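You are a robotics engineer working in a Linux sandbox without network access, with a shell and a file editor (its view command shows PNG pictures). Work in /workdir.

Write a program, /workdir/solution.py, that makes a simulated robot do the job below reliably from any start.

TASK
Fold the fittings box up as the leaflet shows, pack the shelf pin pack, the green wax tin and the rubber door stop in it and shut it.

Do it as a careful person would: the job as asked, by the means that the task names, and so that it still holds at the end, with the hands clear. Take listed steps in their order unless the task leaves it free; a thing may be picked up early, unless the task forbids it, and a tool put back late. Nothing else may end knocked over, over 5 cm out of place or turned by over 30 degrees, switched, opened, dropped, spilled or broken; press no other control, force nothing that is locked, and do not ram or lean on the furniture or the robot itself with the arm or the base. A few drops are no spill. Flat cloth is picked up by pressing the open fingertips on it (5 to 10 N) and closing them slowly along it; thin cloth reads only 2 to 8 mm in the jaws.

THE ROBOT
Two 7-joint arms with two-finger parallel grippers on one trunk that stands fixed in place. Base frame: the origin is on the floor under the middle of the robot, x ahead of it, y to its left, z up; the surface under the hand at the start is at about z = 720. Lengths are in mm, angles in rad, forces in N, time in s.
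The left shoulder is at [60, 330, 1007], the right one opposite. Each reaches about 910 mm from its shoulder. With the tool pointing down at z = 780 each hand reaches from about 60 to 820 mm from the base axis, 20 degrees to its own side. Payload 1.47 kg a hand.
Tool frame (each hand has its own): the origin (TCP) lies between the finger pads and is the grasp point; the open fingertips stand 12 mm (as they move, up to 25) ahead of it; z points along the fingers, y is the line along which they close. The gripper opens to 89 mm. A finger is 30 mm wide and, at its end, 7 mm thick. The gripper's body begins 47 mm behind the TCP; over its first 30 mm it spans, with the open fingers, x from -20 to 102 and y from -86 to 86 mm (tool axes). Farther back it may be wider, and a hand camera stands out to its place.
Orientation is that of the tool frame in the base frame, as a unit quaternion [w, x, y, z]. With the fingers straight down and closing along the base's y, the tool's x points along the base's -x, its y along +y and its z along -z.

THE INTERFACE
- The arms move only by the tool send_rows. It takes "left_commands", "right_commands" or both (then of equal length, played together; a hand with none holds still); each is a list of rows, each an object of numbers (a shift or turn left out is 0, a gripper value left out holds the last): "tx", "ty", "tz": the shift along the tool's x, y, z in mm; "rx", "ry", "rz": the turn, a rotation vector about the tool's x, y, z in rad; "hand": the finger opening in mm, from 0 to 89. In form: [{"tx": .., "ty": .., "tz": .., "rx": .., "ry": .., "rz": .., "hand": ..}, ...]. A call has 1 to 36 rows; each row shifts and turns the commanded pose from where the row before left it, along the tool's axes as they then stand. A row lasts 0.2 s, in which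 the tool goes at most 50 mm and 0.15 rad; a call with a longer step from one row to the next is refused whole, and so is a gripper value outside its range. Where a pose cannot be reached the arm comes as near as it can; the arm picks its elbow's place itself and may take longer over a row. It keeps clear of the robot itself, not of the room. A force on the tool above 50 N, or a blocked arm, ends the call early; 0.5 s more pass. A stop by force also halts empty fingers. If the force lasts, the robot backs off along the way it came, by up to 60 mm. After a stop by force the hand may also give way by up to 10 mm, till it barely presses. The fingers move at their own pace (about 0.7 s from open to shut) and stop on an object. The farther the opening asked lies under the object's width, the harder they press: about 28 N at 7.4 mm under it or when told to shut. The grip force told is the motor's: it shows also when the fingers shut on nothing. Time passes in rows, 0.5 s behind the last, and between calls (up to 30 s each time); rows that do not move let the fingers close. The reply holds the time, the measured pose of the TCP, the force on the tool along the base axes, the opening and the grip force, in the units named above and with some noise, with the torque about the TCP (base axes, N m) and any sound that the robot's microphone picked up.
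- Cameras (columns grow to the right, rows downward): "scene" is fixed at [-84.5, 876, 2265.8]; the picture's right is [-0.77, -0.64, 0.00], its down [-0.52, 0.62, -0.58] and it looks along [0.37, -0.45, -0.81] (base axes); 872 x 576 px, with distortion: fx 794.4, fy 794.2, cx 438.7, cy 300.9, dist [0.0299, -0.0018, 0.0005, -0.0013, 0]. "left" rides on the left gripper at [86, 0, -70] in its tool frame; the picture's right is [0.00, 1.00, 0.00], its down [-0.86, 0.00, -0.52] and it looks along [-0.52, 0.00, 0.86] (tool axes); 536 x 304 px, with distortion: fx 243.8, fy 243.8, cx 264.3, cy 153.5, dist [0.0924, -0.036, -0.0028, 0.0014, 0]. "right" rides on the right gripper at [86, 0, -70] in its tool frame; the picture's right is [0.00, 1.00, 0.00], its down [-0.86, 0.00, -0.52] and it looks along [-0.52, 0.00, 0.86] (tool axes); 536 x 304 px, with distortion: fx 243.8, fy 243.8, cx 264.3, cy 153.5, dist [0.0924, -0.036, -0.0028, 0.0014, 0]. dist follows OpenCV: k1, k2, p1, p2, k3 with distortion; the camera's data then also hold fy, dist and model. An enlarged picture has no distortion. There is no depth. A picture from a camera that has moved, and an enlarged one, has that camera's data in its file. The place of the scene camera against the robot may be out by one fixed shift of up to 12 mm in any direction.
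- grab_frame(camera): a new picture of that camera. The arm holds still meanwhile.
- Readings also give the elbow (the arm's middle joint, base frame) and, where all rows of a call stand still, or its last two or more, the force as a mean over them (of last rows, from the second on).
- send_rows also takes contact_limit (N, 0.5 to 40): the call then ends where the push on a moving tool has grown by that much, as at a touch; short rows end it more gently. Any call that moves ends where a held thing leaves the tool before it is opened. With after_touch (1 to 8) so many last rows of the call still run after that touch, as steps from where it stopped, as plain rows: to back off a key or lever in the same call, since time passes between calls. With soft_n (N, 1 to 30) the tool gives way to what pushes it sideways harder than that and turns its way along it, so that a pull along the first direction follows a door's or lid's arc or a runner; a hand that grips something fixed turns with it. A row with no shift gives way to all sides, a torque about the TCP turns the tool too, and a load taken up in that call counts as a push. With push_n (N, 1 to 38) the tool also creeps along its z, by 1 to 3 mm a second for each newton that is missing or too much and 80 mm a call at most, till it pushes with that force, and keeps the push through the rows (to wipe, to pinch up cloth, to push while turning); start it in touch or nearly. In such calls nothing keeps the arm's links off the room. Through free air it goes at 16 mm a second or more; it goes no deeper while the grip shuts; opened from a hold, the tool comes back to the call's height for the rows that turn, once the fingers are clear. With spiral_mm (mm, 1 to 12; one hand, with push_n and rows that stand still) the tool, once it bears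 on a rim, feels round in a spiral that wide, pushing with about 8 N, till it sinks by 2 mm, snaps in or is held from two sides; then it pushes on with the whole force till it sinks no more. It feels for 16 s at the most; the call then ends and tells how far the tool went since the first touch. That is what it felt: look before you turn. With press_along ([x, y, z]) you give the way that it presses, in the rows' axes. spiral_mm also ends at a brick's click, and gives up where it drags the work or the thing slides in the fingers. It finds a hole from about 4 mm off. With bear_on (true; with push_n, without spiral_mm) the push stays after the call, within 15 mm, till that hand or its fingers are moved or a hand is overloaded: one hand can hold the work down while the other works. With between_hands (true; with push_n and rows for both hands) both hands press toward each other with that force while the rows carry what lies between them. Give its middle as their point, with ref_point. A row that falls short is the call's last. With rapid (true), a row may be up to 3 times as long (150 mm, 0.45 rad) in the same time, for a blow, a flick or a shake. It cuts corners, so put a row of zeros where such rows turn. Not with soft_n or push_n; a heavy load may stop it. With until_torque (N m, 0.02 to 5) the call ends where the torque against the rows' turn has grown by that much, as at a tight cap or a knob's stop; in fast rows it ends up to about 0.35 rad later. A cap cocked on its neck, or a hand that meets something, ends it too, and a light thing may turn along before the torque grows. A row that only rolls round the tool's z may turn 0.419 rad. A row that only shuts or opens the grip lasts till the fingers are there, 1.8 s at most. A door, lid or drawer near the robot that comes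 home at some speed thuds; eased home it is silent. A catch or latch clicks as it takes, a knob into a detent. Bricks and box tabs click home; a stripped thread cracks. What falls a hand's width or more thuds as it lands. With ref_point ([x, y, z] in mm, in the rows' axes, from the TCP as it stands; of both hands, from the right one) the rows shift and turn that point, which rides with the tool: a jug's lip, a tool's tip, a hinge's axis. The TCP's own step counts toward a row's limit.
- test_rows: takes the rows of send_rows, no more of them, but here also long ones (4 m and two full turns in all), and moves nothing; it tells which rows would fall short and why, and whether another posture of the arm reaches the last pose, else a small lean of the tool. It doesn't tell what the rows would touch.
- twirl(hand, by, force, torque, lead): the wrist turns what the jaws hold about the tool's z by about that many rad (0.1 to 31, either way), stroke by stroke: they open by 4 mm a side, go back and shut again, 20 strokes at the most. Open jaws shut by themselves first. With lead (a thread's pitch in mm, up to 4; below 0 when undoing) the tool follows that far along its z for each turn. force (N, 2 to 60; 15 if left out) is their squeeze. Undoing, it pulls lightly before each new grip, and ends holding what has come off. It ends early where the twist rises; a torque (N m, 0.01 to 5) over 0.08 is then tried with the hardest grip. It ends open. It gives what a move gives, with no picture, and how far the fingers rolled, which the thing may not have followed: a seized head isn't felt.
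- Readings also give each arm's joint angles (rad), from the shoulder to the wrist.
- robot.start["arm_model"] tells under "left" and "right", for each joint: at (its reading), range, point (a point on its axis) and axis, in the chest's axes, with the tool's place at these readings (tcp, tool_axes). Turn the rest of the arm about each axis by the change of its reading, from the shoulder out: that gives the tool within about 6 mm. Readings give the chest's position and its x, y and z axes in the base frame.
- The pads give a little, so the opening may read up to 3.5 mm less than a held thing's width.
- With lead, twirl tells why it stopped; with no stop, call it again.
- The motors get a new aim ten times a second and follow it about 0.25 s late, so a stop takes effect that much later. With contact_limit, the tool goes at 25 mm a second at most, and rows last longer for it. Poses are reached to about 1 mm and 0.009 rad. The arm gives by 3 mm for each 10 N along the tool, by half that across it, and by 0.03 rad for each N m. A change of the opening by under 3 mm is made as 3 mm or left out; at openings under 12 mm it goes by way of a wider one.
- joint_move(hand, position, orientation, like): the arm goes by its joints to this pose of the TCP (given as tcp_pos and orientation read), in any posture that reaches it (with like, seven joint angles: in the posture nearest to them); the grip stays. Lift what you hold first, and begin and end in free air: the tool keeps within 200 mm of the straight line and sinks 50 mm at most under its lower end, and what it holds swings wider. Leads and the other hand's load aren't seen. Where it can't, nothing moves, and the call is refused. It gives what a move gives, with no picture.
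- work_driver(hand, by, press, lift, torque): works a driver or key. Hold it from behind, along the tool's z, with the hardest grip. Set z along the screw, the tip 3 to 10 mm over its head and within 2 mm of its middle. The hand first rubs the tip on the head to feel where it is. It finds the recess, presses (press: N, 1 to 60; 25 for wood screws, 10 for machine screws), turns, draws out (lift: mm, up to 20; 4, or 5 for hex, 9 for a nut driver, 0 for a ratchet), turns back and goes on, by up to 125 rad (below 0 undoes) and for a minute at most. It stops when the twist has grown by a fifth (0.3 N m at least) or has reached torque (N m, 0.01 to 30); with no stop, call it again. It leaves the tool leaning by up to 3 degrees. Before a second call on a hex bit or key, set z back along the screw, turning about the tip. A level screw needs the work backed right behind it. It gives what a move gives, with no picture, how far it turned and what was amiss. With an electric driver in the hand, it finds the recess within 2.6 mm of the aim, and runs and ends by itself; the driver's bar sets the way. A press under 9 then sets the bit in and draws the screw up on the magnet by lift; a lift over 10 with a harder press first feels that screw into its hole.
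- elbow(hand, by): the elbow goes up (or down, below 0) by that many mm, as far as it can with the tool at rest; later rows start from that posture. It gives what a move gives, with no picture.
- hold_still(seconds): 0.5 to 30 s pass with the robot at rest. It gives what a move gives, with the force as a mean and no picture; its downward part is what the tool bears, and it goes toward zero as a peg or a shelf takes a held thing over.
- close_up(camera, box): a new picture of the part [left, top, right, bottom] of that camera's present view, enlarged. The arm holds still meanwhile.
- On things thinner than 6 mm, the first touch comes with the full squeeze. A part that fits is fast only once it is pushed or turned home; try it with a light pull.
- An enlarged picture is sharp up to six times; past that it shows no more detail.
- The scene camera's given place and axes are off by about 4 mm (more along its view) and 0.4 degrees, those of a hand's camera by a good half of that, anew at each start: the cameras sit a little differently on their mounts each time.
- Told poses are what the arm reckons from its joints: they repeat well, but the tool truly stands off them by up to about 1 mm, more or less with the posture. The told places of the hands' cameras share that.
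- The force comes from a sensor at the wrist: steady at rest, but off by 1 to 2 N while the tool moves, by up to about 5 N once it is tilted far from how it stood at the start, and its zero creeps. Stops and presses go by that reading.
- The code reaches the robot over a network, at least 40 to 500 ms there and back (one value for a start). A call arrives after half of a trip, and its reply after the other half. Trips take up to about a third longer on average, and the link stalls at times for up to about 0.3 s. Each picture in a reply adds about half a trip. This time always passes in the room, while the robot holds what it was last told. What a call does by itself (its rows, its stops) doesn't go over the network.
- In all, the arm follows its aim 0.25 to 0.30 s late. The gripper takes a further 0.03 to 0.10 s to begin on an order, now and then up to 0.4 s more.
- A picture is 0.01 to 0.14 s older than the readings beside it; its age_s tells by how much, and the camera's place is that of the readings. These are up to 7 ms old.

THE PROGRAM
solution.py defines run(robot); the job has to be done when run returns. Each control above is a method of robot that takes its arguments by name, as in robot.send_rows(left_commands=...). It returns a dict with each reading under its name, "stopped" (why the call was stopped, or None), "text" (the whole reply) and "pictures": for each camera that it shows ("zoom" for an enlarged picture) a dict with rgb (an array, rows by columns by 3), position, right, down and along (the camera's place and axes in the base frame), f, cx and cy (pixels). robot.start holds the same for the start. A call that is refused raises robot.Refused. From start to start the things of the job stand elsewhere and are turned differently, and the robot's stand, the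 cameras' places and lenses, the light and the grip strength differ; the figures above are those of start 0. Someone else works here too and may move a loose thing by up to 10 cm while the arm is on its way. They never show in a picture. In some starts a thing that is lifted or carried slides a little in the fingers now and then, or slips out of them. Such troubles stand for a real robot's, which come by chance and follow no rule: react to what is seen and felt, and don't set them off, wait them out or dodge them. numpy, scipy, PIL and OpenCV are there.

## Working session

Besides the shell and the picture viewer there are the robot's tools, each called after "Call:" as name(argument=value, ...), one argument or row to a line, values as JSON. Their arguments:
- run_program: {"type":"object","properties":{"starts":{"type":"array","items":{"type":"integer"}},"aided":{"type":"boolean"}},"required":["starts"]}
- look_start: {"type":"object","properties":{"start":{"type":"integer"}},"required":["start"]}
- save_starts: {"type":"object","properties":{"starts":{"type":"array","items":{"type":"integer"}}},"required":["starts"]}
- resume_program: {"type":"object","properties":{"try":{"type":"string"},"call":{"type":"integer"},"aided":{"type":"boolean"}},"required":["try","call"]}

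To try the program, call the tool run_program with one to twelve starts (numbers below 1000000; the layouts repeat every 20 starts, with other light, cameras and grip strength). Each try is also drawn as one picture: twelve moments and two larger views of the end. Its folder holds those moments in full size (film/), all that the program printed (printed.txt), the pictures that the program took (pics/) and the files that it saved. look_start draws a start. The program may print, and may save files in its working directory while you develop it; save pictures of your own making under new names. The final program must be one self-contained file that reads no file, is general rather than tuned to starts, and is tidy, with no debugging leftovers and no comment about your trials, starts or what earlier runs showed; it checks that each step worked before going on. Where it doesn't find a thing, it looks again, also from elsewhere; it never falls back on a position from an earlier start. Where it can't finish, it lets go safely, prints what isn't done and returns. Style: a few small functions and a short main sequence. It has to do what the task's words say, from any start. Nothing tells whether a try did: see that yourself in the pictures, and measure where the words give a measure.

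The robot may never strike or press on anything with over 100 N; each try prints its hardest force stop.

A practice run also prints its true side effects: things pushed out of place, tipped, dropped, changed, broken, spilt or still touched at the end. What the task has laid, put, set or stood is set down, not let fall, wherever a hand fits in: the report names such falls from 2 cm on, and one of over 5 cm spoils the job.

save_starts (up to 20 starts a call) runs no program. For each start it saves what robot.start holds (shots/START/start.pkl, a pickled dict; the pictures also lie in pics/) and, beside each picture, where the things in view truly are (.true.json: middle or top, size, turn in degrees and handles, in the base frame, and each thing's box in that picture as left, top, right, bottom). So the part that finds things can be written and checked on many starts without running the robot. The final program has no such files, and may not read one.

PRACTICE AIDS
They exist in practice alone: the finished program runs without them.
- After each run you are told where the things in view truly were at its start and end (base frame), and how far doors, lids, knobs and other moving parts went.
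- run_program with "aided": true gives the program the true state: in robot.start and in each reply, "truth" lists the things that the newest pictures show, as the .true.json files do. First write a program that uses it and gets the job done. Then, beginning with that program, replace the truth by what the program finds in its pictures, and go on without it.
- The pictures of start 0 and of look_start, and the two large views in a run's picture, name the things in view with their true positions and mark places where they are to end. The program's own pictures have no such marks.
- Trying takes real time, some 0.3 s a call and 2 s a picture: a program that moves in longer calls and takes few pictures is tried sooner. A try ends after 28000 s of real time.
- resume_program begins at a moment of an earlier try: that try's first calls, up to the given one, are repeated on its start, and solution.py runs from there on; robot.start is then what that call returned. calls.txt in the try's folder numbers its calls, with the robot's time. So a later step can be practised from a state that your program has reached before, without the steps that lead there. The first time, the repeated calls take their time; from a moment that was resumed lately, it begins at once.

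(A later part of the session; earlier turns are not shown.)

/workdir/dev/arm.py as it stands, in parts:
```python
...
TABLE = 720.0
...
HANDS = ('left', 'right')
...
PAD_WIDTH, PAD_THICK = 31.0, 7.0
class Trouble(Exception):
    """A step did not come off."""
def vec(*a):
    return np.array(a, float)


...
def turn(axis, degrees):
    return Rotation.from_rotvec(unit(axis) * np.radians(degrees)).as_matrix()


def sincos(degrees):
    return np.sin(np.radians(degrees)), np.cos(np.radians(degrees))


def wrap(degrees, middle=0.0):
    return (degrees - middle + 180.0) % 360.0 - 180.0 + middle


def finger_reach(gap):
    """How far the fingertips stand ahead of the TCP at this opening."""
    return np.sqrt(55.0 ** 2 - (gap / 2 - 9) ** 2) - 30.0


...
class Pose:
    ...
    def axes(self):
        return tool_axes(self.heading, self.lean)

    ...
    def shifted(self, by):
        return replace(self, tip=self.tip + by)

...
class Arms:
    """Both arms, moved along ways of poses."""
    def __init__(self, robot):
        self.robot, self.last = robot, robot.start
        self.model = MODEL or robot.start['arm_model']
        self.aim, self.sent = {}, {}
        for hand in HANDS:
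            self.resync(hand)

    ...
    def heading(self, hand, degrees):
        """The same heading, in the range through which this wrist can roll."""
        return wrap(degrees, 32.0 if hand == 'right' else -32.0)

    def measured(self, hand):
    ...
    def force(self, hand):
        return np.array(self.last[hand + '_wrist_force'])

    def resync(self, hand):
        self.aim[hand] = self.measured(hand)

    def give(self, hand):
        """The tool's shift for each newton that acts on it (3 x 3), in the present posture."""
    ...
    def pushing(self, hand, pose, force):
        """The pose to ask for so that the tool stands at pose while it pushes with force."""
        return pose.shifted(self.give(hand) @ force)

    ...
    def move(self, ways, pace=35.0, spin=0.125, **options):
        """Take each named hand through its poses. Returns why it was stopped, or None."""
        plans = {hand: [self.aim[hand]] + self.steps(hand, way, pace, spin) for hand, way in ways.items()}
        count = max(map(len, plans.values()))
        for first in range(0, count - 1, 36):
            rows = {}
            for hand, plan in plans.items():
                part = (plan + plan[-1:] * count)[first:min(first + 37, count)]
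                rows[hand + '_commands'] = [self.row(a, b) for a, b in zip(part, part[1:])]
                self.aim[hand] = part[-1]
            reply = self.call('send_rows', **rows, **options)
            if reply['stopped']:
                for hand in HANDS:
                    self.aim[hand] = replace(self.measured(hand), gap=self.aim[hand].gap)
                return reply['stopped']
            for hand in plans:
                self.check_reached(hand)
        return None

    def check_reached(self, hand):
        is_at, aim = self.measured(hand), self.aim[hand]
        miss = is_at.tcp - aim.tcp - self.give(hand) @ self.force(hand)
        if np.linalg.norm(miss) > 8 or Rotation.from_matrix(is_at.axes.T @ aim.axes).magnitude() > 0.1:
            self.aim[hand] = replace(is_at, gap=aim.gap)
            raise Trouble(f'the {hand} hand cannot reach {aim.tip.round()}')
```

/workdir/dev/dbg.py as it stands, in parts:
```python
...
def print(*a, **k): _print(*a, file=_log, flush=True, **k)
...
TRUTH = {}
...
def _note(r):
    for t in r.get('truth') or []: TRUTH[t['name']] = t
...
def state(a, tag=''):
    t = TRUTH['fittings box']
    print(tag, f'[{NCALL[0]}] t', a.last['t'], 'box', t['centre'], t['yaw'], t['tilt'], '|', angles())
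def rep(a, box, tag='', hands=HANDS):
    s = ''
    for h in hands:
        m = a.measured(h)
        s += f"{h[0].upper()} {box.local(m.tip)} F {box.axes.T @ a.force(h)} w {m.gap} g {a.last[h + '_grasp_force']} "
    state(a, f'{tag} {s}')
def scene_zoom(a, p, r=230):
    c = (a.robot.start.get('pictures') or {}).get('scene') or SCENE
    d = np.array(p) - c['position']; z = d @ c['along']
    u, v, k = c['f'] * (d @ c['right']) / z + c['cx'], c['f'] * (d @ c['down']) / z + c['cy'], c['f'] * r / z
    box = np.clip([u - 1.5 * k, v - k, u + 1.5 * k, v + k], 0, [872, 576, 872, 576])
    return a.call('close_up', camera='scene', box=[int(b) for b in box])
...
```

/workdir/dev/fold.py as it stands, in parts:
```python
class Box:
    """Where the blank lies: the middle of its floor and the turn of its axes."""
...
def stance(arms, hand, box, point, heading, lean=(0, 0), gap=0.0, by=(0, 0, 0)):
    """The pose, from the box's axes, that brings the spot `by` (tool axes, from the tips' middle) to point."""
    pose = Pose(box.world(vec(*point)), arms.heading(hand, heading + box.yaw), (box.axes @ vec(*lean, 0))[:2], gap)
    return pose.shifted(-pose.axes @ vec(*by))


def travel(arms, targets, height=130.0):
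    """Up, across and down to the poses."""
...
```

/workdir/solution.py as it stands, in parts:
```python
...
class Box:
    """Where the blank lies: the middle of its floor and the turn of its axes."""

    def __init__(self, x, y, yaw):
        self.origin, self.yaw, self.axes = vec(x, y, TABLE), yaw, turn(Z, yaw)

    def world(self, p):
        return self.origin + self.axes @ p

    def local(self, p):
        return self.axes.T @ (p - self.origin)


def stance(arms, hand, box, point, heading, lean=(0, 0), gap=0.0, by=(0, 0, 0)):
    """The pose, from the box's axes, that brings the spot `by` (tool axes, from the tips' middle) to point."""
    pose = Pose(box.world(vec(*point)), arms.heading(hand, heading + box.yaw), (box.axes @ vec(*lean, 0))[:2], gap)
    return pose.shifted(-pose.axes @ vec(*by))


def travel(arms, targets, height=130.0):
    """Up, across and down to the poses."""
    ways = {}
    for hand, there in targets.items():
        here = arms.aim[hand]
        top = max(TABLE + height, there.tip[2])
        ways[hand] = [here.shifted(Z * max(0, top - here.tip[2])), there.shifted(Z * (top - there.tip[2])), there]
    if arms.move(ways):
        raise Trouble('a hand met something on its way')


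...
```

```bash
cd /workdir && cat $(ls -d runs/* | tail -1)/log.txt
```

```text
hold L [-19.8 -46.5   3.2] F [ 2.1 -5.6 27.6] w 0.0 g 22.7 R [112.3 -12.  332.3] F [-0.  -0.1  0.1] w 88.9 g 0.0  [3] t 7.3 box [538.0, -135.0, 721.0] -157.0 0 | 
down L [-19.8 -46.3   3.2] F [ 1.6 -4.9 27. ] w 0.0 g 22.3 R [160.   29.6   0.8] F [ 2.7 -0.2  8.1] w 0.0 g 21.2  [6] t 19.1 box [538.0, -135.0, 721.0] -157.0 0 | 
edge L [-19.8 -46.3   3.2] F [ 1.6 -4.8 27.1] w 0.0 g 22.6 R [153.4  29.7   1. ] F [3.1 0.3 6.3] w 0.0 g 21.0  [7] t 20.6 box [538.0, -135.0, 721.0] -157.0 0 | 
press L [-19.9 -46.3   3.2] F [-3.4 -6.5 27.8] w 0.0 g 22.5 R [152.1  29.9   1.1] F [8.7 0.3 3.8] w 0.0 g 21.5  [8] t 22.3 box [538.0, -135.0, 721.0] -157.0 0 | 
5 L [-19.9 -46.2   3.2] F [-3.2 -6.4 27.7] w 0.0 g 23.1 R [151.8  30.2   4.6] F [ 7.1  1.  -1. ] w 0.0 g 21.2  [9] t 23.4 box [538.0, -135.0, 721.0] -157.0 0 | Rside=4.4
10 L [-19.9 -46.2   3.2] F [-3.2 -6.4 27.8] w 0.0 g 22.5 R [151.5  30.2   8. ] F [ 7.2  2.  -1.7] w 0.0 g 21.6  [10] t 24.5 box [538.0, -135.0, 721.0] -156.0 0 | Rside=8.6
15 L [-19.9 -46.2   3.2] F [-3.2 -6.1 27.6] w 0.0 g 22.6 R [145.1  29.1  15.3] F [0.  0.1 0.2] w 0.0 g 21.9  [11] t 25.6 box [539.0, -135.0, 721.0] -156.0 0 | 
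20 L [-19.9 -46.1   3.2] F [-3.2 -6.  27.6] w 0.0 g 22.6 R [144.9  29.5  19.5] F [0.1 0.3 0.1] w 0.0 g 21.6  [12] t 26.7 box [539.0, -135.0, 721.0] -156.0 0 | 
28 L [-19.9 -46.1   3.2] F [-3.3 -6.  27.7] w 0.0 g 22.3 R [142.7  29.5  24.6] F [-0.1  0.1  0. ] w 0.0 g 21.2  [13] t 27.8 box [539.0, -135.0, 721.0] -156.0 0 | 
35 L [-19.9 -46.1   3.2] F [-3.2 -6.  27.6] w 0.0 g 22.6 R [140.8  29.5  28.6] F [ 0.1 -0.  -0.1] w 0.0 g 21.2  [14] t 28.9 box [539.0, -135.0, 721.0] -156.0 0 | 
45 L [-19.9 -46.1   3.2] F [-3.2 -6.1 27.8] w 0.0 g 22.6 R [137.5  30.1  32.2] F [0.  0.  0.1] w 0.0 g 21.7  [15] t 30.0 box [539.0, -135.0, 721.0] -156.0 0 | 
55 L [-19.9 -46.1   3.2] F [ 2.  -5.4 27.7] w 0.0 g 22.4 R [132.9  29.6  36.4] F [-0.2  0.1 -0.2] w 0.0 g 21.2  [16] t 31.1 box [539.0, -135.0, 721.0] -156.0 0 | 
65 L [-19.9 -46.    3.2] F [ 2.1 -5.2 27.5] w 0.0 g 21.8 R [126.5  29.6  39.3] F [-0.1 -0.2  0.1] w 0.0 g 21.0  [17] t 32.5 box [539.0, -135.0, 721.0] -156.0 0 | 
80 L [-19.9 -46.    3.2] F [ 2.  -5.3 27.6] w 0.0 g 22.6 R [115.6  29.1  40.3] F [0.  0.1 0. ] w 0.0 g 21.1  [18] t 34.0 box [539.0, -135.0, 721.0] -156.0 0 | 
90 L [-19.9 -45.9   3.2] F [ 1.9 -5.1 27.6] w 0.0 g 22.7 R [107.3  29.7  40.9] F [0.  0.  0.1] w 0.0 g 21.3  [19] t 35.3 box [539.0, -135.0, 721.0] -156.0 0 | 
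105 L [-19.9 -45.9   3.2] F [ 1.9 -5.  27.3] w 0.0 g 22.7 R [98.1 29.7 39.5] F [-0.2 -0.2  0. ] w 0.0 g 21.7  [20] t 36.8 box [539.0, -135.0, 721.0] -156.0 0 | 
120 L [-20.  -45.9   3.2] F [ 1.9 -5.  27.6] w 0.0 g 22.4 R [89.3 29.6 36.2] F [-0.1  0.   0. ] w 0.0 g 21.3  [21] t 38.3 box [539.0, -135.0, 721.0] -156.0 0 | 
130 L [-20.1 -45.8   3.4] F [ 1.7 -4.7 27.1] w 0.0 g 22.6 R [84.5 29.5 31.4] F [0.  0.  0.2] w 0.0 g 21.3  [22] t 39.6 box [539.0, -135.0, 721.0] -156.0 0 | 
138 L [-20.1 -45.8   3.4] F [ 1.7 -4.7 27.2] w 0.0 g 22.3 R [80.5 29.9 28.1] F [-0.1  0.   0.1] w 0.0 g 21.2  [23] t 40.7 box [539.0, -135.0, 721.0] -156.0 0 | 
off L [-20.1 -45.8   3.4] F [ 1.7 -4.8 27.6] w 0.0 g 22.4 R [136.6  29.7  60.3] F [-0.2  0.1  0.1] w 0.0 g 21.7  [24] t 44.2 box [539.0, -135.0, 721.0] -156.0 0 | 
released L [-20.1 -45.2 104.8] F [ 0.1 -0.2 -0.2] w 0.0 g 22.9 R [136.2  29.8  59.8] F [-0.2  0.1  0.1] w 0.0 g 21.5  [26] t 47.7 box [538.0, -135.0, 722.0] -156.0 0 | 
```

```bash
cd /workdir && cat > dev/e8.py <<'EOF'

def settle(a, goals, idle, tries=2):
    """goals: hand -> (rest pose, push). Corrects rest poses till the pushes are felt."""
    for _ in range(tries):
        a.move({h: [a.pushing(h, p, F)] * 3 for h, (p, F) in goals.items()}, pace=3)
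        goals = {h: (p.shifted(a.give(h) @ (F + a.force(h) - idle[h])), F) for h, (p, F) in goals.items()}
    return {h: p for h, (p, F) in goals.items()}

def hold(a, hand, box, point, heading, lean, press, idle):
    pose = stance(a, hand, box, (*point, 3), heading, lean)
    pose = pose.shifted(Z * (abs(pose.axes[2, :2]) @ (PAD_WIDTH / 2 - 2, PAD_THICK - 1)))
    travel(a, {hand: pose.shifted(Z * 20)})
    a.move({hand: [pose.shifted(Z * 5)] * 3}, pace=8); idle[hand] = a.force(hand)
    pose = settle(a, {hand: (pose, -press * 0.5 * Z)}, idle, 1)[hand]
    return settle(a, {hand: (pose, -press * Z)}, idle, 2)[hand]

def fold_panel(a, h, box, hinge, out, L, heading, upto, holder, held, press, idle, N=13, f=3.5, log=True, gap=0):
    hinge, out = vec(*hinge, 0), vec(*out, 0)
    U = box.axes @ out
    if gap:
        base = stance(a, h, box, hinge, heading, out[:2] * 4, gap)
        base = base.shifted(-base.axes[:, 1] * np.sign(base.axes[:, 1] @ U) * gap / 2)
    else:
        base = stance(a, h, box, hinge, heading).shifted(U * PAD_THICK)
    def at(s, z, Fs=0, Fz=0): return a.pushing(h, base.shifted(U * s + Z * z), U * Fs + Z * Fz)
    travel(a, {h: at(L + 6, 20)})
    a.move({h: [at(L + 6, 5)] * 3}, pace=8); idle[h] = a.force(h)
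    a.move({h: [at(L + 6, 0, 0, -4)] * 3}, pace=4); rep(a, box, 'down')
    base = base.shifted(Z * (a.measured(h).tip - base.tip)[2])
    a.move({h: [at(L, 0, -3, -3)]}, pace=2); rep(a, box, 'edge')
    for i in range(3):
        a.move({h: [at(L, 0, -N, -2)] * 3, holder: [a.pushing(holder, held, -press * Z + U * N * 0.55)]}, pace=2); rep(a, box, 'press')
        base = base.shifted(U * (U @ (a.measured(h).tip - base.tip) - L))
        e = -N * U + (a.force(h) - idle[h]) * (1, 1, 0)
        base = base.shifted(U * (U @ a.give(h) @ U) * (e @ U) * 0.7) if i < 2 else base
    def way(t):
        s, c = sincos(t)
        k = np.clip((t - 35) / 45, 0, 1)
        n = N * np.clip((65 - t) / 30, 0, 1)
        ft = f * min(1, t / 15)
        if t < 90: p = (L * c + 1.5 * s, 1.5 + L * s - 1.5 * c - 8 * k)
        else: p = ((L - 8) * c + 1.5 * s, 1.5 + (L - 8) * s - 1.5 * c)
        return at(p[0], p[1], -n * c - ft * s, -n * s + ft * c)
    for t in [5, 10, 15, 20, 28, 35, 45, 55, 65, 80, 90, 105, 120, 130, 138, 150, 160, 170, 178]:
        if t > upto: break
        w = {h: [way(t)] * 2}
        if t == 55: w[holder] = [a.pushing(holder, held, -press * Z)]
        a.move(w, pace=3)
        if log: rep(a, box, t)
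        if t > 10 and np.linalg.norm(a.force(h) - idle[h]) < 1: break
    a.move({h: [way(t) for t in range(int(t), 89, -15)] + [at(25, 45), at(28, 60)]}, pace=8); rep(a, box, 'off')

def tbox():
    t = TRUTH['fittings box']
    return Box(*t['centre'][:2], t['yaw'])

def run(robot):
    a = Arms(robot); _note(robot.start); idle = {}
    box = Box(538, -134.7, -156.6)
    scene_zoom(a, box.origin)
    held = hold(a, 'left', box, (-20, -45), 0, (0, -25), 38, idle); rep(a, box, 'hold')
    fold_panel(a, 'right', box, (101.5, 30), (1, 0), 45.5, 90, 138, 'left', held, 38, idle, N=16, gap=GAP)
    scene_zoom(a, box.origin)
    a.move({'left': [held.shifted(Z * 5), held.shifted(Z * 100)]}, pace=10)
    rep(a, box, 'released')
GAP = 0
EOF
cat dev/arm.py dev/dbg.py dev/fold.py dev/e8.py > solution.py
```

```text
(no output)
```

Call:
run_program(
  starts=[1],
  aided=true,
)

```text
start 1: the program ran to its end; ended at 60 s after 32 calls; force stops 0; side effects: none; picture: runs/017_start1/film.png
truly, at the start (base frame, mm): fittings box middle [538.0, -135.0, 722.0], turned -157.0 degrees; shelf pin pack middle [634.0, 244.0, 733.0], turned 9.0 degrees; fittings box inside top [539.0, -136.0, 723.0], turned -157.0 degrees; green wax tin middle [458.0, 93.0, 732.0], turned -17.0 degrees; rubber door stop middle [559.0, 119.0, 735.0], turned -4.0 degrees; fittings box right side middle [424.0, -184.0, 722.0], turned to -0.0 degrees (shut 90.0, open 0.0); fittings box inner wall middle [478.0, 3.0, 722.0], turned to 0.0 degrees (shut 90.0, open 0.0); watch cushion middle [433.0, 370.0, 737.0], turned -90.0 degrees; fittings box right front ear middle [384.0, -91.0, 722.0], turned to -0.0 degrees (shut 90.0, open 0.0); fittings box right back ear middle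 [464.0, -275.0, 722.0], turned to 0.0 degrees (shut 90.0, open 0.0); watch cushion middle [513.0, 370.0, 737.0], turned -90.0 degrees; fittings box wall top middle [488.0, -20.0, 722.0], turned to 0.0 degrees (shut 90.0, open 0.0); fittings box front wall middle [498.0, -44.0, 722.0], turned to -0.0 degrees (shut 90.0, open 0.0); fittings box back wall middle [577.0, -226.0, 722.0], turned to -0.1 degrees (shut 90.0, open 0.0); watch cushion middle [593.0, 370.0, 737.0], turned -90.0 degrees; fittings box left front ear middle [611.0, 8.0, 722.0], turned to -0.0 degrees (shut 90.0, open 0.0)
truly, at the end (base frame, mm): fittings box middle [536.0, -133.0, 722.0], turned -156.0 degrees; shelf pin pack middle [634.0, 244.0, 733.0], turned 9.0 degrees; fittings box inside top [537.0, -134.0, 723.0], turned -156.0 degrees; green wax tin middle [458.0, 93.0, 732.0], turned -17.0 degrees; rubber door stop middle [559.0, 119.0, 735.0], turned -4.0 degrees; fittings box right side middle [438.0, -176.0, 743.0], turned to 74.3 degrees (shut 90.0, open 0.0); fittings box right back ear middle [477.0, -266.0, 743.0], turned to -1.1 degrees (shut 90.0, open 0.0); fittings box front wall middle [496.0, -42.0, 722.0], turned to 0.0 degrees (shut 90.0, open 0.0); fittings box wall top middle [486.0, -18.0, 722.0], turned to -0.0 degrees (shut 90.0, open 0.0); fittings box right front ear middle [396.0, -83.0, 743.0], turned to -1.1 degrees (shut 90.0, open 0.0); fittings box inner wall middle [476.0, 5.0, 722.0], turned to -0.0 degrees (shut 90.0, open 0.0); fittings box left front ear middle [609.0, 10.0, 722.0], turned to 0.0 degrees (shut 90.0, open 0.0); fittings box left side middle [650.0, -83.0, 722.0], turned to 0.0 degrees (shut 90.0, open 0.0); fittings box back wall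 middle [576.0, -224.0, 722.0], turned to -0.0 degrees (shut 90.0, open 0.0); fittings box right lid wing middle [511.0, -358.0, 722.0], turned to 0.0 degrees (shut 90.0, open 0.0); fittings box left back ear middle [689.0, -173.0, 722.0], turned to 0.0 degrees (shut 90.0, open 0.0)
truly, parts that move: fittings box right side turns from 90 (shut) to 0 (open) degrees: -0 at the start, -0 to 136.5 on the way, 74.3 at the end; fittings box inner wall turns from 90 (shut) to 0 (open) degrees: 0 at the start, 0 to 0 on the way, -0 at the end; fittings box right front ear turns from 90 (shut) to 0 (open) degrees: -0 at the start, -3.6 to -0 on the way, -1.1 at the end; fittings box right back ear turns from 90 (shut) to 0 (open) degrees: 0 at the start, -3.5 to 0 on the way, -1.1 at the end; fittings box wall top turns from 90 (shut) to 0 (open) degrees: 0 at the start, 0 to 0 on the way, -0 at the end; fittings box front wall turns from 90 (shut) to 0 (open) degrees: -0 at the start, -0 to -0 on the way, 0 at the end; fittings box back wall turns from 90 (shut) to 0 (open) degrees: -0.1 at the start, -0.1 to 0 on the way, -0 at the end; fittings box left front ear turns from 90 (shut) to 0 (open) degrees: -0 at the start, -0 to -0 on the way, 0 at the end
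```

```bash
cd /workdir && cat $(ls -d runs/* | tail -1)/log.txt
```

```text
hold L [-19.  -45.8   3.2] F [ 0.8 -2.  37.9] w 0.0 g 22.4 R [112.4 -12.1 332.4] F [ 0.1 -0.2  0.3] w 88.9 g 0.1  [6] t 11.6 box [538.0, -135.0, 721.0] -157.0 0 | 
down L [-19.1 -45.7   3.2] F [ 0.4 -1.6 37.7] w 0.0 g 22.3 R [160.1  29.6   1. ] F [2.7 0.4 7.6] w 0.0 g 22.1  [10] t 24.0 box [538.0, -135.0, 721.0] -157.0 0 | 
edge L [-19.1 -45.7   3.2] F [ 0.6 -2.  37.9] w 0.0 g 22.7 R [153.1  29.5   1. ] F [2.1 0.1 3.7] w 0.0 g 21.7  [11] t 25.7 box [538.0, -135.0, 721.0] -157.0 0 | 
press L [-19.1 -45.8   3.3] F [-6.8 -1.4 38.5] w 0.0 g 22.3 R [151.9  29.4   1.2] F [9.6 0.6 2.5] w 0.0 g 21.8  [12] t 27.8 box [538.0, -135.0, 721.0] -157.0 0 | 
press L [-19.1 -45.8   3.3] F [-7.2 -1.  38.2] w 0.0 g 22.3 R [151.2  29.6   1.2] F [17.1  0.5  6.9] w 0.0 g 21.5  [13] t 29.5 box [538.0, -135.0, 721.0] -157.0 0 | 
press L [-19.2 -45.9   3.3] F [-7.1 -1.4 38.5] w 0.0 g 22.1 R [151.4  29.6   1.2] F [13.4  0.5  4.6] w 0.0 g 21.7  [14] t 31.0 box [538.0, -135.0, 721.0] -156.0 0 | 
5 L [-19.2 -45.9   3.3] F [-7.  -1.6 38.5] w 0.0 g 22.9 R [151.5  29.8   3.9] F [12.5  0.7 -0.5] w 0.0 g 21.2  [15] t 32.3 box [538.0, -135.0, 721.0] -156.0 0 | Rside=3.6
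10 L [-19.2 -45.9   3.3] F [-7.  -1.2 38.4] w 0.0 g 22.3 R [151.   29.8   7.7] F [11.6 -0.4 -0.9] w 0.0 g 22.2  [16] t 33.6 box [538.0, -135.0, 721.0] -156.0 0 | Rside=8.7
15 L [-19.2 -45.9   3.3] F [-7.  -1.5 38.4] w 0.0 g 22.5 R [150.2  29.9  11.1] F [12.   1.  -1.4] w 0.0 g 21.3  [17] t 34.9 box [539.0, -135.0, 721.0] -156.0 0 | Rside=13.2
20 L [-19.2 -45.9   3.3] F [-6.9 -1.4 38.7] w 0.0 g 22.5 R [149.3  29.9  14.1] F [11.8  1.2 -1.4] w 0.0 g 21.5  [18] t 36.2 box [539.0, -135.0, 721.0] -156.0 0 | Rside=17.2
28 L [-19.2 -45.9   3.3] F [-6.8 -1.4 38.5] w 0.0 g 22.7 R [147.1  29.9  20. ] F [11.7  1.1  0.4] w 0.0 g 22.3  [19] t 37.5 box [539.0, -135.0, 721.0] -156.0 0 | Rside=25.4
35 L [-19.2 -45.9   3.3] F [-7.  -1.3 38.5] w 0.0 g 22.6 R [144.6  29.9  24.5] F [10.2  1.   1.2] w 0.0 g 21.5  [20] t 38.8 box [539.0, -135.0, 721.0] -156.0 0 | Rside=32.1
45 L [-19.2 -45.9   3.3] F [-7.  -1.4 38.4] w 0.0 g 22.9 R [141.5  30.   29. ] F [9.6 1.2 2.1] w 0.0 g 22.0  [21] t 40.1 box [539.0, -135.0, 721.0] -156.0 0 | Rside=39.0
55 L [-19.3 -45.8   3.2] F [ 0.  -0.9 38.4] w 0.0 g 22.3 R [136.3  29.8  34.2] F [9.8 1.  4.4] w 0.0 g 21.7  [22] t 41.4 box [539.0, -135.0, 721.0] -156.0 0 | Rside=48.2
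65 L [-19.3 -45.9   3.2] F [-0.1 -0.7 38.3] w 0.0 g 23.0 R [127.8  29.9  40.2] F [8.6 1.  7.2] w 0.0 g 21.7  [23] t 42.9 box [539.0, -135.0, 721.0] -156.0 0 | Rside=61.7
80 L [-19.4 -45.8   3.2] F [-0.  -0.8 38.5] w 0.0 g 22.4 R [114.7  29.   40. ] F [ 3.8 -0.1  2.9] w 0.0 g 22.2  [24] t 44.6 box [539.0, -135.0, 721.0] -156.0 0 | Rside=83.0
90 L [-19.4 -45.8   3.2] F [-0.  -0.8 38.5] w 0.0 g 22.4 R [107.3  29.2  40.9] F [ 3.2 -0.1  1.5] w 0.0 g 21.7  [25] t 46.0 box [539.0, -135.0, 721.0] -156.0 0 | Rside=92.4
105 L [-19.4 -45.8   3.2] F [ 0.  -0.9 38.5] w 0.0 g 22.7 R [97.6 29.1 39.1] F [ 3.2 -0.4  1.3] w 0.0 g 22.0  [26] t 47.7 box [539.0, -135.0, 721.0] -156.0 0 | Rside=106.1
120 L [-19.4 -45.8   3.2] F [-0.1 -0.7 38.5] w 0.0 g 22.1 R [88.5 29.3 35.5] F [ 2.8 -0.5  2.2] w 0.0 g 21.7  [27] t 49.4 box [539.0, -135.0, 721.0] -156.0 0 | Rside=120.3
130 L [-19.4 -45.8   3.2] F [-0.2 -0.7 38.6] w 0.0 g 22.9 R [83.2 29.2 32.1] F [ 2.9 -0.6  1.9] w 0.0 g 21.8  [28] t 50.9 box [539.0, -135.0, 721.0] -156.0 0 | Rside=129.9
138 L [-19.5 -45.8   3.2] F [-0.2 -0.8 38.4] w 0.0 g 22.4 R [79.5 29.2 28.9] F [ 4.3 -0.4  4.4] w 0.0 g 21.7  [29] t 52.2 box [539.0, -135.0, 721.0] -156.0 0 | Rside=136.5 Rfront_ear=-3.6 Rback_ear=-3.5
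off L [-19.5 -45.8   3.2] F [-0.3 -1.1 38.7] w 0.0 g 23.1 R [133.6  30.2  60.9] F [-0.2 -0.1  0. ] w 0.0 g 21.7  [30] t 55.9 box [539.0, -135.0, 721.0] -156.0 0 | Rside=74.3 Rfront_ear=-1.1 Rback_ear=-1.1
released L [-17.2 -50.3  97.5] F [-0.3 -0.3  0.3] w 0.0 g 22.6 R [133.6  30.1  60.7] F [-0.2 -0.1  0. ] w 0.0 g 21.7  [32] t 59.7 box [536.0, -133.0, 722.0] -156.0 0 | Rside=74.3 Rfront_ear=-1.1 Rback_ear=-1.1
```

```bash
cd /workdir && python3 - <<'EOF'
s=open('dev/arm.py').read()
s=s.replace("self.aim, self.sent = {}, {}","self.aim, self.zero = {}, {hand: np.zeros(3) for hand in HANDS}")
s=s.replace("""        return np.array(self.last[hand + '_wrist_force'])
""","""        return self.last[hand + '_wrist_force'] - self.zero[hand]

    def tare(self, hand, pose):
        \"\"\"Come to rest at a pose in free air and take the force and the pose read there as true.\"\"\"
        self.move({hand: [pose] * 3}, pace=10)
        self.zero[hand] = np.array(self.last[hand + '_wrist_force'])
        self.resync(hand)
""")
s=s.replace("""        self.aim[hand] = self.measured(hand)

""","""        now = self.measured(hand)
        self.aim[hand] = replace(self.aim.get(hand, now), tip=now.tip) if hand in self.aim else now

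""")
s=s.replace("""        self.aim[hand] = replace(self.aim.get(hand, now), tip=now.tip) if hand in self.aim else now
""","""        gap = self.aim[hand].gap if hand in self.aim else now.gap
        self.aim[hand] = replace(now, gap=gap).shifted(now.axes[:, 2] * (finger_reach(gap) - finger_reach(now.gap)))
""")
s=s.replace("self.aim[hand] = replace(self.measured(hand), gap=self.aim[hand].gap)","self.resync(hand)")
s=s.replace("self.aim[hand] = replace(is_at, gap=aim.gap)","self.resync(hand)")
s=s.replace("np.linalg.norm(miss) > 8","np.linalg.norm(miss) > 12")
open('dev/arm.py','w').write(s)
EOF
cat > dev/fold.py <<'EOF'


class Box:
    """Where the blank lies: the middle of its floor and the turn of its axes."""

    def __init__(self, x, y, yaw):
        self.origin, self.yaw, self.axes = vec(x, y, TABLE), yaw, turn(Z, yaw)

    def world(self, p):
        return self.origin + self.axes @ p

    def local(self, p):
        return self.axes.T @ (p - self.origin)


def stance(arms, hand, box, point, heading, lean=(0, 0), gap=0.0, by=(0, 0, 0)):
    """The pose, from the box's axes, that brings the spot `by` (tool axes, from the tips' middle) to point."""
    pose = Pose(box.world(vec(*point)), arms.heading(hand, heading + box.yaw), (box.axes @ vec(*lean, 0))[:2], gap)
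    return pose.shifted(-pose.axes @ vec(*by))


def travel(arms, targets, height=110.0):
    """Up, across and down to the poses."""
    ways = {}
    for hand, there in targets.items():
        here = arms.aim[hand]
        top = max(TABLE + height, there.tip[2])
        ways[hand] = [here.shifted(Z * max(0, top - here.tip[2])), there.shifted(Z * (top - there.tip[2])), there]
    if arms.move(ways):
        raise Trouble('a hand met something on its way')


def bear(arms, hand, force):
    """Shift the aim of a hand that is in touch till it pushes with force."""
    for _ in range(3):
        lacking = force + arms.force(hand)
        if np.linalg.norm(lacking) < 2.5:
            break
        arms.move({hand: [arms.pushing(hand, arms.aim[hand], lacking)] * 3}, pace=4)


def hold(arms, hand, box, point, heading, lean, press):
    pose = stance(arms, hand, box, (*point, 3), heading, lean)
    pose = pose.shifted(Z * (abs(pose.axes[2, :2]) @ (PAD_WIDTH / 2 - 2, PAD_THICK - 1)))
    travel(arms, {hand: pose.shifted(Z * 20)})
    arms.tare(hand, pose.shifted(Z * 5))
    arms.move({hand: [pose, *[arms.pushing(hand, pose, -min(press, 15) * Z)] * 3]}, pace=4)
    bear(arms, hand, -press * Z)


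def release(arms, hand, height=60):
    at = replace(arms.measured(hand), gap=arms.aim[hand].gap)
    arms.move({hand: [at.shifted(Z * 1), at.shifted(Z * 4), at.shifted(Z * height)]}, pace=15)


def fold_panel(a, h, box, hinge, out, L, heading, upto, holder, N=15, f=3.5, log=False):
    hinge, U = vec(*hinge, 0), box.axes @ vec(*out, 0)
    base = stance(a, h, box, hinge, heading).shifted(U * PAD_THICK)
    def at(s, z, Fs=0, Fz=0): return a.pushing(h, base.shifted(U * s + Z * z), U * Fs + Z * Fz)
    travel(a, {h: at(L + 6, 20)})
    a.tare(h, at(L + 6, 5))
    a.move({h: [at(L + 6, 0, 0, -4)] * 3}, pace=4); rep(a, box, 'down')
    base = base.shifted(Z * (a.measured(h).tip - base.tip)[2])
    held = a.aim[holder]
    a.move({h: [at(L, 0, -3, -3)]}, pace=2)
    a.move({h: [at(L, 0, -N, -2)] * 3, holder: [a.pushing(holder, held, U * N * 0.55)]}, pace=2); rep(a, box, 'press')
    for _ in range(3):
        lack = N - U @ a.force(h)
        if lack < 1.5: break
        base = base.shifted(-U * (U @ a.give(h) @ U) * lack)
        a.move({h: [at(L, 0, -N, -2)] * 3}, pace=2); rep(a, box, 'press')
    slack = U @ (a.measured(h).tip - base.tip) - L
    def way(t):
        s, c = sincos(t)
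        k = np.clip((t - 45) / 35, 0, 1)
        n = np.clip((65 - t) / 30, 0, 1)
        ft = f * min(1, t / 15)
        if t < 90: p = (L * c + 1.5 * s, 1.5 + L * s - 1.5 * c - 7 * k)
        else: p = ((L - 7) * c + 1.5 * s, 1.5 + (L - 7) * s - 1.5 * c)
        return at(p[0] + slack * (1 - n * c), p[1] - slack * n * s, -N * n * c - ft * s, -N * n * s + ft * c)
    ts = [t for t in [5, 10, 15, 20, 28, 35, 45, 55, 65, 80, 90, 105, 120, 130, 140, 150, 160, 170] if t < upto - 2] + [upto]
    if log:
        for t in ts:
            a.move({h: [way(t)] * 2, **({holder: [held]} if t == 55 else {})}, pace=3); rep(a, box, t)
    else:
        a.move({h: [way(t) for t in ts if t <= 45] + [way(45)]}, pace=3); rep(a, box, 45)
        a.move({h: [way(t) for t in ts if t > 45] + [way(upto)], holder: [held]}, pace=4); rep(a, box, upto)
    back = [way(t) for t in range(int(upto), 89, -15)]
    a.move({h: back + [at(25 + slack, L - 5), at(28 + slack, L + 20)]}, pace=8); rep(a, box, 'off')


def shift_box(a, h, box, to, side):
    s, c = sincos(side)
    def grip(b, r, gap, up=0): return stance(a, h, b, (101.5 + r * c, 20, 1.5 + r * s + up), 90, (90 - side, 0), gap)
    travel(a, {h: grip(box, 70, 25)})
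    a.tare(h, grip(box, 18, 25))
    a.move({h: [grip(box, 18, 12)] * 2 + [grip(box, 18, 0)] * 4}); rep(a, box, 'pinched')
    n = 10
    mid = [Box(*(box.origin + (to.origin - box.origin) * i / n)[:2], box.yaw + wrap(to.yaw - box.yaw) * i / n) for i in range(1, n + 1)]
    a.move({h: [grip(b, 18, 0) for b in mid] + [grip(to, 18, 0)] * 2}, pace=10, spin=0.06); rep(a, to, 'moved')
    a.move({h: [grip(to, 18, 25)] * 4 + [grip(to, 80, 25)]}, pace=15); rep(a, to, 'let go')


def fold_ear(a, h, box, sx, sy, side, heading, upto, lean=(0, 0), log=False):
    s, c = sincos(side)
    up, inward, along = vec(sx * c, 0, s), vec(-sx * s, 0, c), vec(0, sy, 0)
    root = vec(sx * 101.5, sy * 73.5, 1.5)
    base = stance(a, h, box, (0, 0, 0), heading, lean)
    tool = box.axes.T @ base.axes
    corners = np.array([tool @ (x * 13, y * 5.5, z) + tool[:, 1] * y * grow for x in (-1, 1) for y in (-1, 1) for z, grow in ((0, 0), (-30, 0))] +
                       [tool @ (x * 8, y * 13, z) for x in (-1, 1) for y in (-1, 1) for z in (-10, -30)])
    def way(t, r=36, z=14, off=0):
        st, ct = sincos(t)
        d, n = along * ct + inward * st, -along * st + inward * ct
        p = root + d * r - n * (2.5 + off + (corners @ n).max())
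        p = p + up * (z - p[2]) / up[2]
        return base.shifted(box.axes @ p)
    travel(a, {h: way(0, z=70, off=7)})
    a.tare(h, way(0, off=7))
    ts = list(range(0, int(upto) - 5, 15)) + [upto]
    if log:
        for t in ts: a.move({h: [way(t)] * 2}, pace=8); rep(a, box, t)
    else:
        a.move({h: [way(t) for t in ts] + [way(upto)]}, pace=8); rep(a, box, upto)
    a.move({h: [way(t) for t in range(int(upto), 70, -15)] + [way(70), way(70, z=75)]}, pace=12); rep(a, box, 'off')


def tbox():
    t = TRUTH['fittings box']
    return Box(*t['centre'][:2], t['yaw'])
def ang(n): return TRUTH['fittings box ' + n]['now']
EOF
cat > dev/e9.py <<'EOF'
def run(robot):
    a = Arms(robot); _note(robot.start)
    box = Box(538, -134.7, -156.6)
    scene_zoom(a, box.origin)
    hold(a, 'left', box, (-20, -45), 0, (0, -25), 36); rep(a, box, 'hold')
    fold_panel(a, 'right', box, (101.5, 30), (1, 0), 45.5, 90, 138, 'left')
    release(a, 'left', 120); rep(a, box, 'released')
    to = Box(515, -170, 180)
    shift_box(a, 'right', tbox(), to, ang('right side'))
    scene_zoom(a, to.origin)
    box = tbox()
    travel(a, {'right': stance(a, 'right', box, (-155, 30, 110), 90)})
    hold(a, 'left', box, (15, -45), 0, (0, -25), 36); rep(a, box, 'hold')
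    fold_panel(a, 'right', box, (-101.5, 30), (-1, 0), 45.5, 90, 138, 'left')
    scene_zoom(a, to.origin)
    print('EARS')
    fold_ear(a, 'right', box, -1, 1, ang('left side'), 90, 178, log=True)
    fold_ear(a, 'right', box, 1, 1, ang('right side'), 90, 178, log=True)
    release(a, 'left', 120); rep(a, box, 'released')
    scene_zoom(a, to.origin)
EOF
cat > mk.sh <<'EOF'
#!/bin/sh
cat dev/arm.py dev/dbg.py dev/fold.py dev/$1.py > solution.py && python3 -m py_compile solution.py
EOF
chmod +x mk.sh; cat > lg.sh <<'EOF'
#!/bin/sh
d=$(ls -d runs/* | tail -1); echo $d; cat $d/log.txt; tail -n 12 $d/printed.txt
EOF
chmod +x lg.sh; ./mk.sh e9
```

```text
(no output)
```

Call:
run_program(
  starts=[1],
  aided=true,
)

```text
start 1: the program crashed; ended at 95 s after 41 calls; force stops 0; side effects: fb box is still touched; picture: runs/018_start1/film.png
truly, at the start (base frame, mm): fittings box middle [538.0, -135.0, 722.0], turned -157.0 degrees; shelf pin pack middle [634.0, 244.0, 733.0], turned 9.0 degrees; fittings box inside top [539.0, -136.0, 723.0], turned -157.0 degrees; green wax tin middle [458.0, 93.0, 732.0], turned -17.0 degrees; rubber door stop middle [559.0, 119.0, 735.0], turned -4.0 degrees; fittings box right side middle [424.0, -184.0, 722.0], turned to -0.0 degrees (shut 90.0, open 0.0); fittings box inner wall middle [478.0, 3.0, 722.0], turned to 0.0 degrees (shut 90.0, open 0.0); watch cushion middle [433.0, 370.0, 737.0], turned -90.0 degrees; fittings box right front ear middle [384.0, -91.0, 722.0], turned to -0.0 degrees (shut 90.0, open 0.0); fittings box right back ear middle [464.0, -275.0, 722.0], turned to 0.0 degrees (shut 90.0, open 0.0); watch cushion middle [513.0, 370.0, 737.0], turned -90.0 degrees; fittings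 box wall top middle [488.0, -20.0, 722.0], turned to 0.0 degrees (shut 90.0, open 0.0); fittings box front wall middle [498.0, -44.0, 722.0], turned to -0.0 degrees (shut 90.0, open 0.0); fittings box back wall middle [577.0, -226.0, 722.0], turned to -0.1 degrees (shut 90.0, open 0.0); watch cushion middle [593.0, 370.0, 737.0], turned -90.0 degrees; fittings box left front ear middle [611.0, 8.0, 722.0], turned to -0.0 degrees (shut 90.0, open 0.0)
truly, at the end (base frame, mm): fittings box middle [516.0, -169.0, 721.0], turned 180.0 degrees; shelf pin pack middle [634.0, 244.0, 733.0], turned 9.0 degrees; fittings box inside top [516.0, -171.0, 723.0], turned 180.0 degrees; green wax tin middle [458.0, 93.0, 732.0], turned -17.0 degrees; rubber door stop middle [559.0, 119.0, 735.0], turned -4.0 degrees; fittings box front wall middle [516.0, -70.0, 722.0], turned to 0.0 degrees (shut 90.0, open 0.0); fittings box wall top middle [516.0, -44.0, 722.0], turned to -0.0 degrees (shut 90.0, open 0.0); fittings box inner wall middle [516.0, -19.0, 722.0], turned to -0.0 degrees (shut 90.0, open 0.0); fittings box right front ear middle [406.0, -67.0, 743.0], turned to -0.9 degrees (shut 90.0, open 0.0); fittings box right side middle [407.0, -169.0, 743.0], turned to 70.8 degrees (shut 90.0, open 0.0); fittings box left front ear middle [639.0, -68.0, 729.0], turned to 0.0 degrees (shut 90.0, open 0.0); fittings box left side middle [639.0, -170.0, 729.0], turned to 18.6 degrees (shut 90.0, open 0.0); fittings box back wall middle [515.0, -269.0, 721.0], turned to 0.0 degrees (shut 90.0, open 0.0); fittings box right back ear middle [406.0, -268.0, 743.0], turned to -1.0 degrees (shut 90.0, open 0.0); fittings box left back ear middle [638.0, -268.0, 729.0], turned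 to 0.2 degrees (shut 90.0, open 0.0); fittings box left lid wing middle [629.0, -366.0, 722.0], turned to 0.0 degrees (shut 90.0, open 0.0)
truly, parts that move: fittings box right side turns from 90 (shut) to 0 (open) degrees: -0 at the start, -0 to 136.7 on the way, 70.8 at the end; fittings box inner wall turns from 90 (shut) to 0 (open) degrees: 0 at the start, 0 to 0 on the way, -0 at the end; fittings box right front ear turns from 90 (shut) to 0 (open) degrees: -0 at the start, -4 to -0 on the way, -0.9 at the end; fittings box right back ear turns from 90 (shut) to 0 (open) degrees: 0 at the start, -4 to 0 on the way, -1 at the end; fittings box wall top turns from 90 (shut) to 0 (open) degrees: 0 at the start, 0 to 0 on the way, -0 at the end; fittings box front wall turns from 90 (shut) to 0 (open) degrees: -0 at the start, -0 to -0 on the way, 0 at the end; fittings box back wall turns from 90 (shut) to 0 (open) degrees: -0.1 at the start, -0.1 to -0 on the way, 0 at the end; fittings box left front ear turns from 90 (shut) to 0 (open) degrees: -0 at the start, -0 to 0.1 on the way, 0 at the end
Traceback (most recent call last):
  File "solution.py", line 357, in run
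    fold_ear(a, 'right', box, -1, 1, ang('left side'), 90, 178, log=True)
    ~~~~~~~~^^^^^^^^^^^^^^^^^^^^^^^^^^^^^^^^^^^^^^^^^^^^^^^^^^^^^^^^^^^^^
  File "solution.py", line 327, in fold_ear
    travel(a, {h: way(0, z=70, off=7)})
    ~~~~~~^^^^^^^^^^^^^^^^^^^^^^^^^^^^^
  File "solution.py", line 238, in travel
    if arms.move(ways):
       ~~~~~~~~~^^^^^^
  File "solution.py", line 163, in move
    self.check_reached(hand)
    ~~~~~~~~~~~~~~~~~~^^^^^^
  File "solution.py", line 171, in check_reached
    raise Trouble(f'the {hand} hand cannot reach {aim.tip.round()}')
<run_path>.Trouble: the right hand cannot reach [ 954. -278.  790.]
```

```bash
cd /workdir && ./lg.sh
```

```text
runs/018_start1
hold L [-20.  -44.8   3.1] F [-0.3 -1.2 35.3] w 0.0 g 22.4 R [112.1 -12.2 332.1] F [-0.1  0.  -0.1] w 88.9 g 0.0  [6] t 11.1 box [538.0, -135.0, 721.0] -157.0 0 | 
down L [-20.  -44.8   3.1] F [-0.4 -0.8 35.1] w 0.0 g 22.7 R [160.2  29.5   1. ] F [2.6 0.3 7.8] w 0.0 g 22.0  [10] t 23.2 box [538.0, -135.0, 721.0] -157.0 0 | 
press L [-20.  -44.9   3.2] F [-6.3 -1.1 36.1] w 0.0 g 22.3 R [152.2  29.8   1. ] F [9.5 0.6 2.3] w 0.0 g 21.7  [12] t 26.8 box [538.0, -135.0, 721.0] -157.0 0 | 
press L [-20.  -44.9   3.2] F [-6.2 -1.  35.9] w 0.0 g 21.6 R [151.6  29.8   1. ] F [14.4  0.5  5.4] w 0.0 g 22.4  [13] t 28.3 box [538.0, -135.0, 721.0] -157.0 0 | 
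45 L [-20.2 -44.9   3.2] F [-6.1 -1.2 36. ] w 0.0 g 22.9 R [140.7  29.9  30.2] F [9.2 0.9 2.4] w 0.0 g 22.1  [14] t 32.2 box [538.0, -135.0, 721.0] -156.0 0 | Rside=41.4
138 L [-20.2 -44.9   3.1] F [-0.4 -0.5 34.8] w 0.0 g 22.4 R [79.8 29.4 29. ] F [ 4.9 -0.7  4.2] w 0.0 g 21.9  [15] t 36.9 box [538.0, -135.0, 721.0] -156.0 0 | Rside=136.7 Rfront_ear=-4.0 Rback_ear=-4.0
off L [-20.3 -44.8   3.1] F [-0.4 -0.7 34.7] w 0.0 g 22.2 R [133.6  29.8  65.5] F [0.1 0.2 0.1] w 0.0 g 21.7  [16] t 40.6 box [538.0, -135.0, 721.0] -156.0 0 | Rside=71.1 Rfront_ear=-0.9 Rback_ear=-1.0
released L [-20.7 -45.2 122.8] F [ 0.  -0.2 -0.2] w 0.0 g 22.6 R [133.4  29.9  64.5] F [0.1 0.2 0.1] w 0.0 g 22.2  [17] t 43.7 box [538.0, -135.0, 722.0] -156.0 0 | Rside=71.1 Rfront_ear=-0.9 Rback_ear=-1.0
pinched L [-21.3 -45.4 123.1] F [-0.1  0.  -0.1] w 0.0 g 22.6 R [107.7  20.1  18.9] F [ 0.8 -0.1  3. ] w 2.8 g 24.7  [20] t 50.4 box [538.0, -134.0, 721.0] -156.0 0 | Rside=70.9 Rfront_ear=-0.9 Rback_ear=-1.0
moved L [-24.1 -85.1 123. ] F [ 0.  -0.1  0.1] w 0.0 g 23.1 R [106.8  20.1  18. ] F [-0.2 -0.1  0. ] w 2.8 g 24.8  [21] t 53.5 box [516.0, -169.0, 722.0] -180.0 0 | Rside=70.8 Rfront_ear=-0.9 Rback_ear=-1.0
let go L [-24.2 -85.1 123. ] F [0. 0. 0.] w 0.0 g 22.6 R [128.   20.8  76.9] F [-0.2  0.1 -0.1] w 24.8 g 0.0  [22] t 56.2 box [517.0, -169.0, 722.0] -180.0 0 | Rside=70.8 Rfront_ear=-0.9 Rback_ear=-1.0
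hold L [ 15.4 -44.6   3.3] F [-0.3 -1.  36.1] w 0.0 g 22.4 R [-154.4   29.8  111.1] F [-0.3 -0.2 -0.4] w 0.0 g 21.1  [29] t 68.6 box [516.0, -169.0, 721.0] -180.0 0 | Rside=70.8 Rfront_ear=-0.9 Rback_ear=-1.0
down L [ 15.4 -44.6   3.3] F [-0.5 -0.9 35.9] w 0.0 g 23.0 R [-159.9   29.6    1.8] F [ 2.4 -0.3  7. ] w 0.0 g 20.9  [32] t 73.5 box [516.0, -169.0, 721.0] -180.0 0 | Rside=70.8 Rfront_ear=-0.9 Rback_ear=-1.0
press L [ 15.4 -44.5   3.3] F [ 6.1 -0.3 35.4] w 0.0 g 22.4 R [-151.6   30.4    1.8] F [-5.2  0.4  5.3] w 0.0 g 21.0  [34] t 76.7 box [516.0, -169.0, 721.0] -180.0 0 | Rside=70.8 Rfront_ear=-0.9 Rback_ear=-1.0
press L [ 15.4 -44.5   3.2] F [ 6.2 -0.5 35.8] w 0.0 g 22.6 R [-150.7   30.5    1.8] F [-12.5   0.1   2.3] w 0.0 g 21.1  [35] t 78.4 box [516.0, -169.0, 721.0] -180.0 0 | Rside=70.8 Rfront_ear=-0.9 Rback_ear=-1.0
press L [ 15.5 -44.5   3.2] F [ 6.2 -0.6 35.9] w 0.0 g 22.8 R [-150.2   30.6    1.8] F [-14.4   0.3   1.5] w 0.0 g 20.9  [36] t 79.7 box [516.0, -169.0, 721.0] -180.0 0 | Rside=70.8 Rfront_ear=-0.9 Rback_ear=-1.0
45 L [ 15.8 -44.4   3.3] F [ 6.3 -0.4 35.8] w 0.0 g 22.4 R [-137.6   31.8   32.2] F [-9.1  1.   2.7] w 0.0 g 21.1  [37] t 83.5 box [516.0, -169.0, 721.0] 180.0 0 | Rside=70.8 Rfront_ear=-0.9 Rback_ear=-1.0 Lside=43.1
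138 L [ 15.8 -44.4   3.3] F [ 1.  -2.4 37.3] w 0.0 g 22.3 R [-75.5  29.4  27.8] F [-0.1  0.3  0.1] w 0.0 g 21.0  [38] t 88.5 box [516.0, -169.0, 721.0] 180.0 0 | Rside=70.8 Rfront_ear=-0.9 Rback_ear=-1.0 Lside=18.6
off L [ 15.8 -44.4   3.3] F [ 1.2 -2.3 37.3] w 0.0 g 22.6 R [-133.5   30.3   65.6] F [ 0.   0.2 -0.1] w 0.0 g 21.0  [39] t 92.9 box [516.0, -169.0, 721.0] 180.0 0 | Rside=70.8 Rfront_ear=-0.9 Rback_ear=-1.0 Lside=18.6
EARS
   >> right hand out of reach, approached as far as the arm can: row 6 (row 6: the arm is stretched; short by 17.0 mm and 0.0 rad)
  File "solution.py", line 327, in fold_ear
    travel(a, {h: way(0, z=70, off=7)})
    ~~~~~~^^^^^^^^^^^^^^^^^^^^^^^^^^^^^
  File "solution.py", line 238, in travel
    if arms.move(ways):
       ~~~~~~~~~^^^^^^
  File "solution.py", line 163, in move
    self.check_reached(hand)
    ~~~~~~~~~~~~~~~~~~^^^^^^
  File "solution.py", line 171, in check_reached
    raise Trouble(f'the {hand} hand cannot reach {aim.tip.round()}')
<run_path>.Trouble: the right hand cannot reach [ 954. -278.  790.]
```

```bash
cd /workdir && sed -n 20,26p runs/018_start1/calls.txt | cut -c1-150; python3 - <<'EOF'
s=open('dev/fold.py').read()
s=s.replace("shifted(U * PAD_THICK)","shifted(U * 5.5)")
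s=s.replace("k = np.clip((t - 45) / 35, 0, 1)","k = np.clip((t - 42) / 25, 0, 1)")
s=s.replace("n = np.clip((65 - t) / 30, 0, 1)","n = np.clip((85 - t) / 40, 0, 1)")
s=s.replace("L - 7","L - 9").replace("- 7 * k","- 9 * k")
open('dev/fold.py','w').write(s)
EOF
cat > dev/e9.py <<'EOF'
def run(robot):
    a = Arms(robot); _note(robot.start)
    to = Box(515, -170, 180)
    scene_zoom(a, to.origin)
    box = tbox()
    travel(a, {'right': stance(a, 'right', box, (-155, 30, 110), 90)})
    hold(a, 'left', box, (15, -45), 0, (0, -25), 36); rep(a, box, 'hold')
    fold_panel(a, 'right', box, (-101.5, 30), (-1, 0), 45.5, 90, 138, 'left', log=True)
    scene_zoom(a, to.origin)
    print('EARS')
    assert ang('left side') > 60
    fold_ear(a, 'right', box, -1, 1, ang('left side'), 90, 178, log=True)
    fold_ear(a, 'right', box, 1, 1, ang('right side'), 90, 178, log=True)
    release(a, 'left', 120); rep(a, box, 'released')
    scene_zoom(a, to.origin)
EOF
./mk.sh e9
```

```text
20 50.4 s send_rows
21 53.5 s send_rows
22 56.2 s send_rows
23 56.3 s close_up
24 59.3 s send_rows
25 61.6 s send_rows
26 63.1 s send_rows
```

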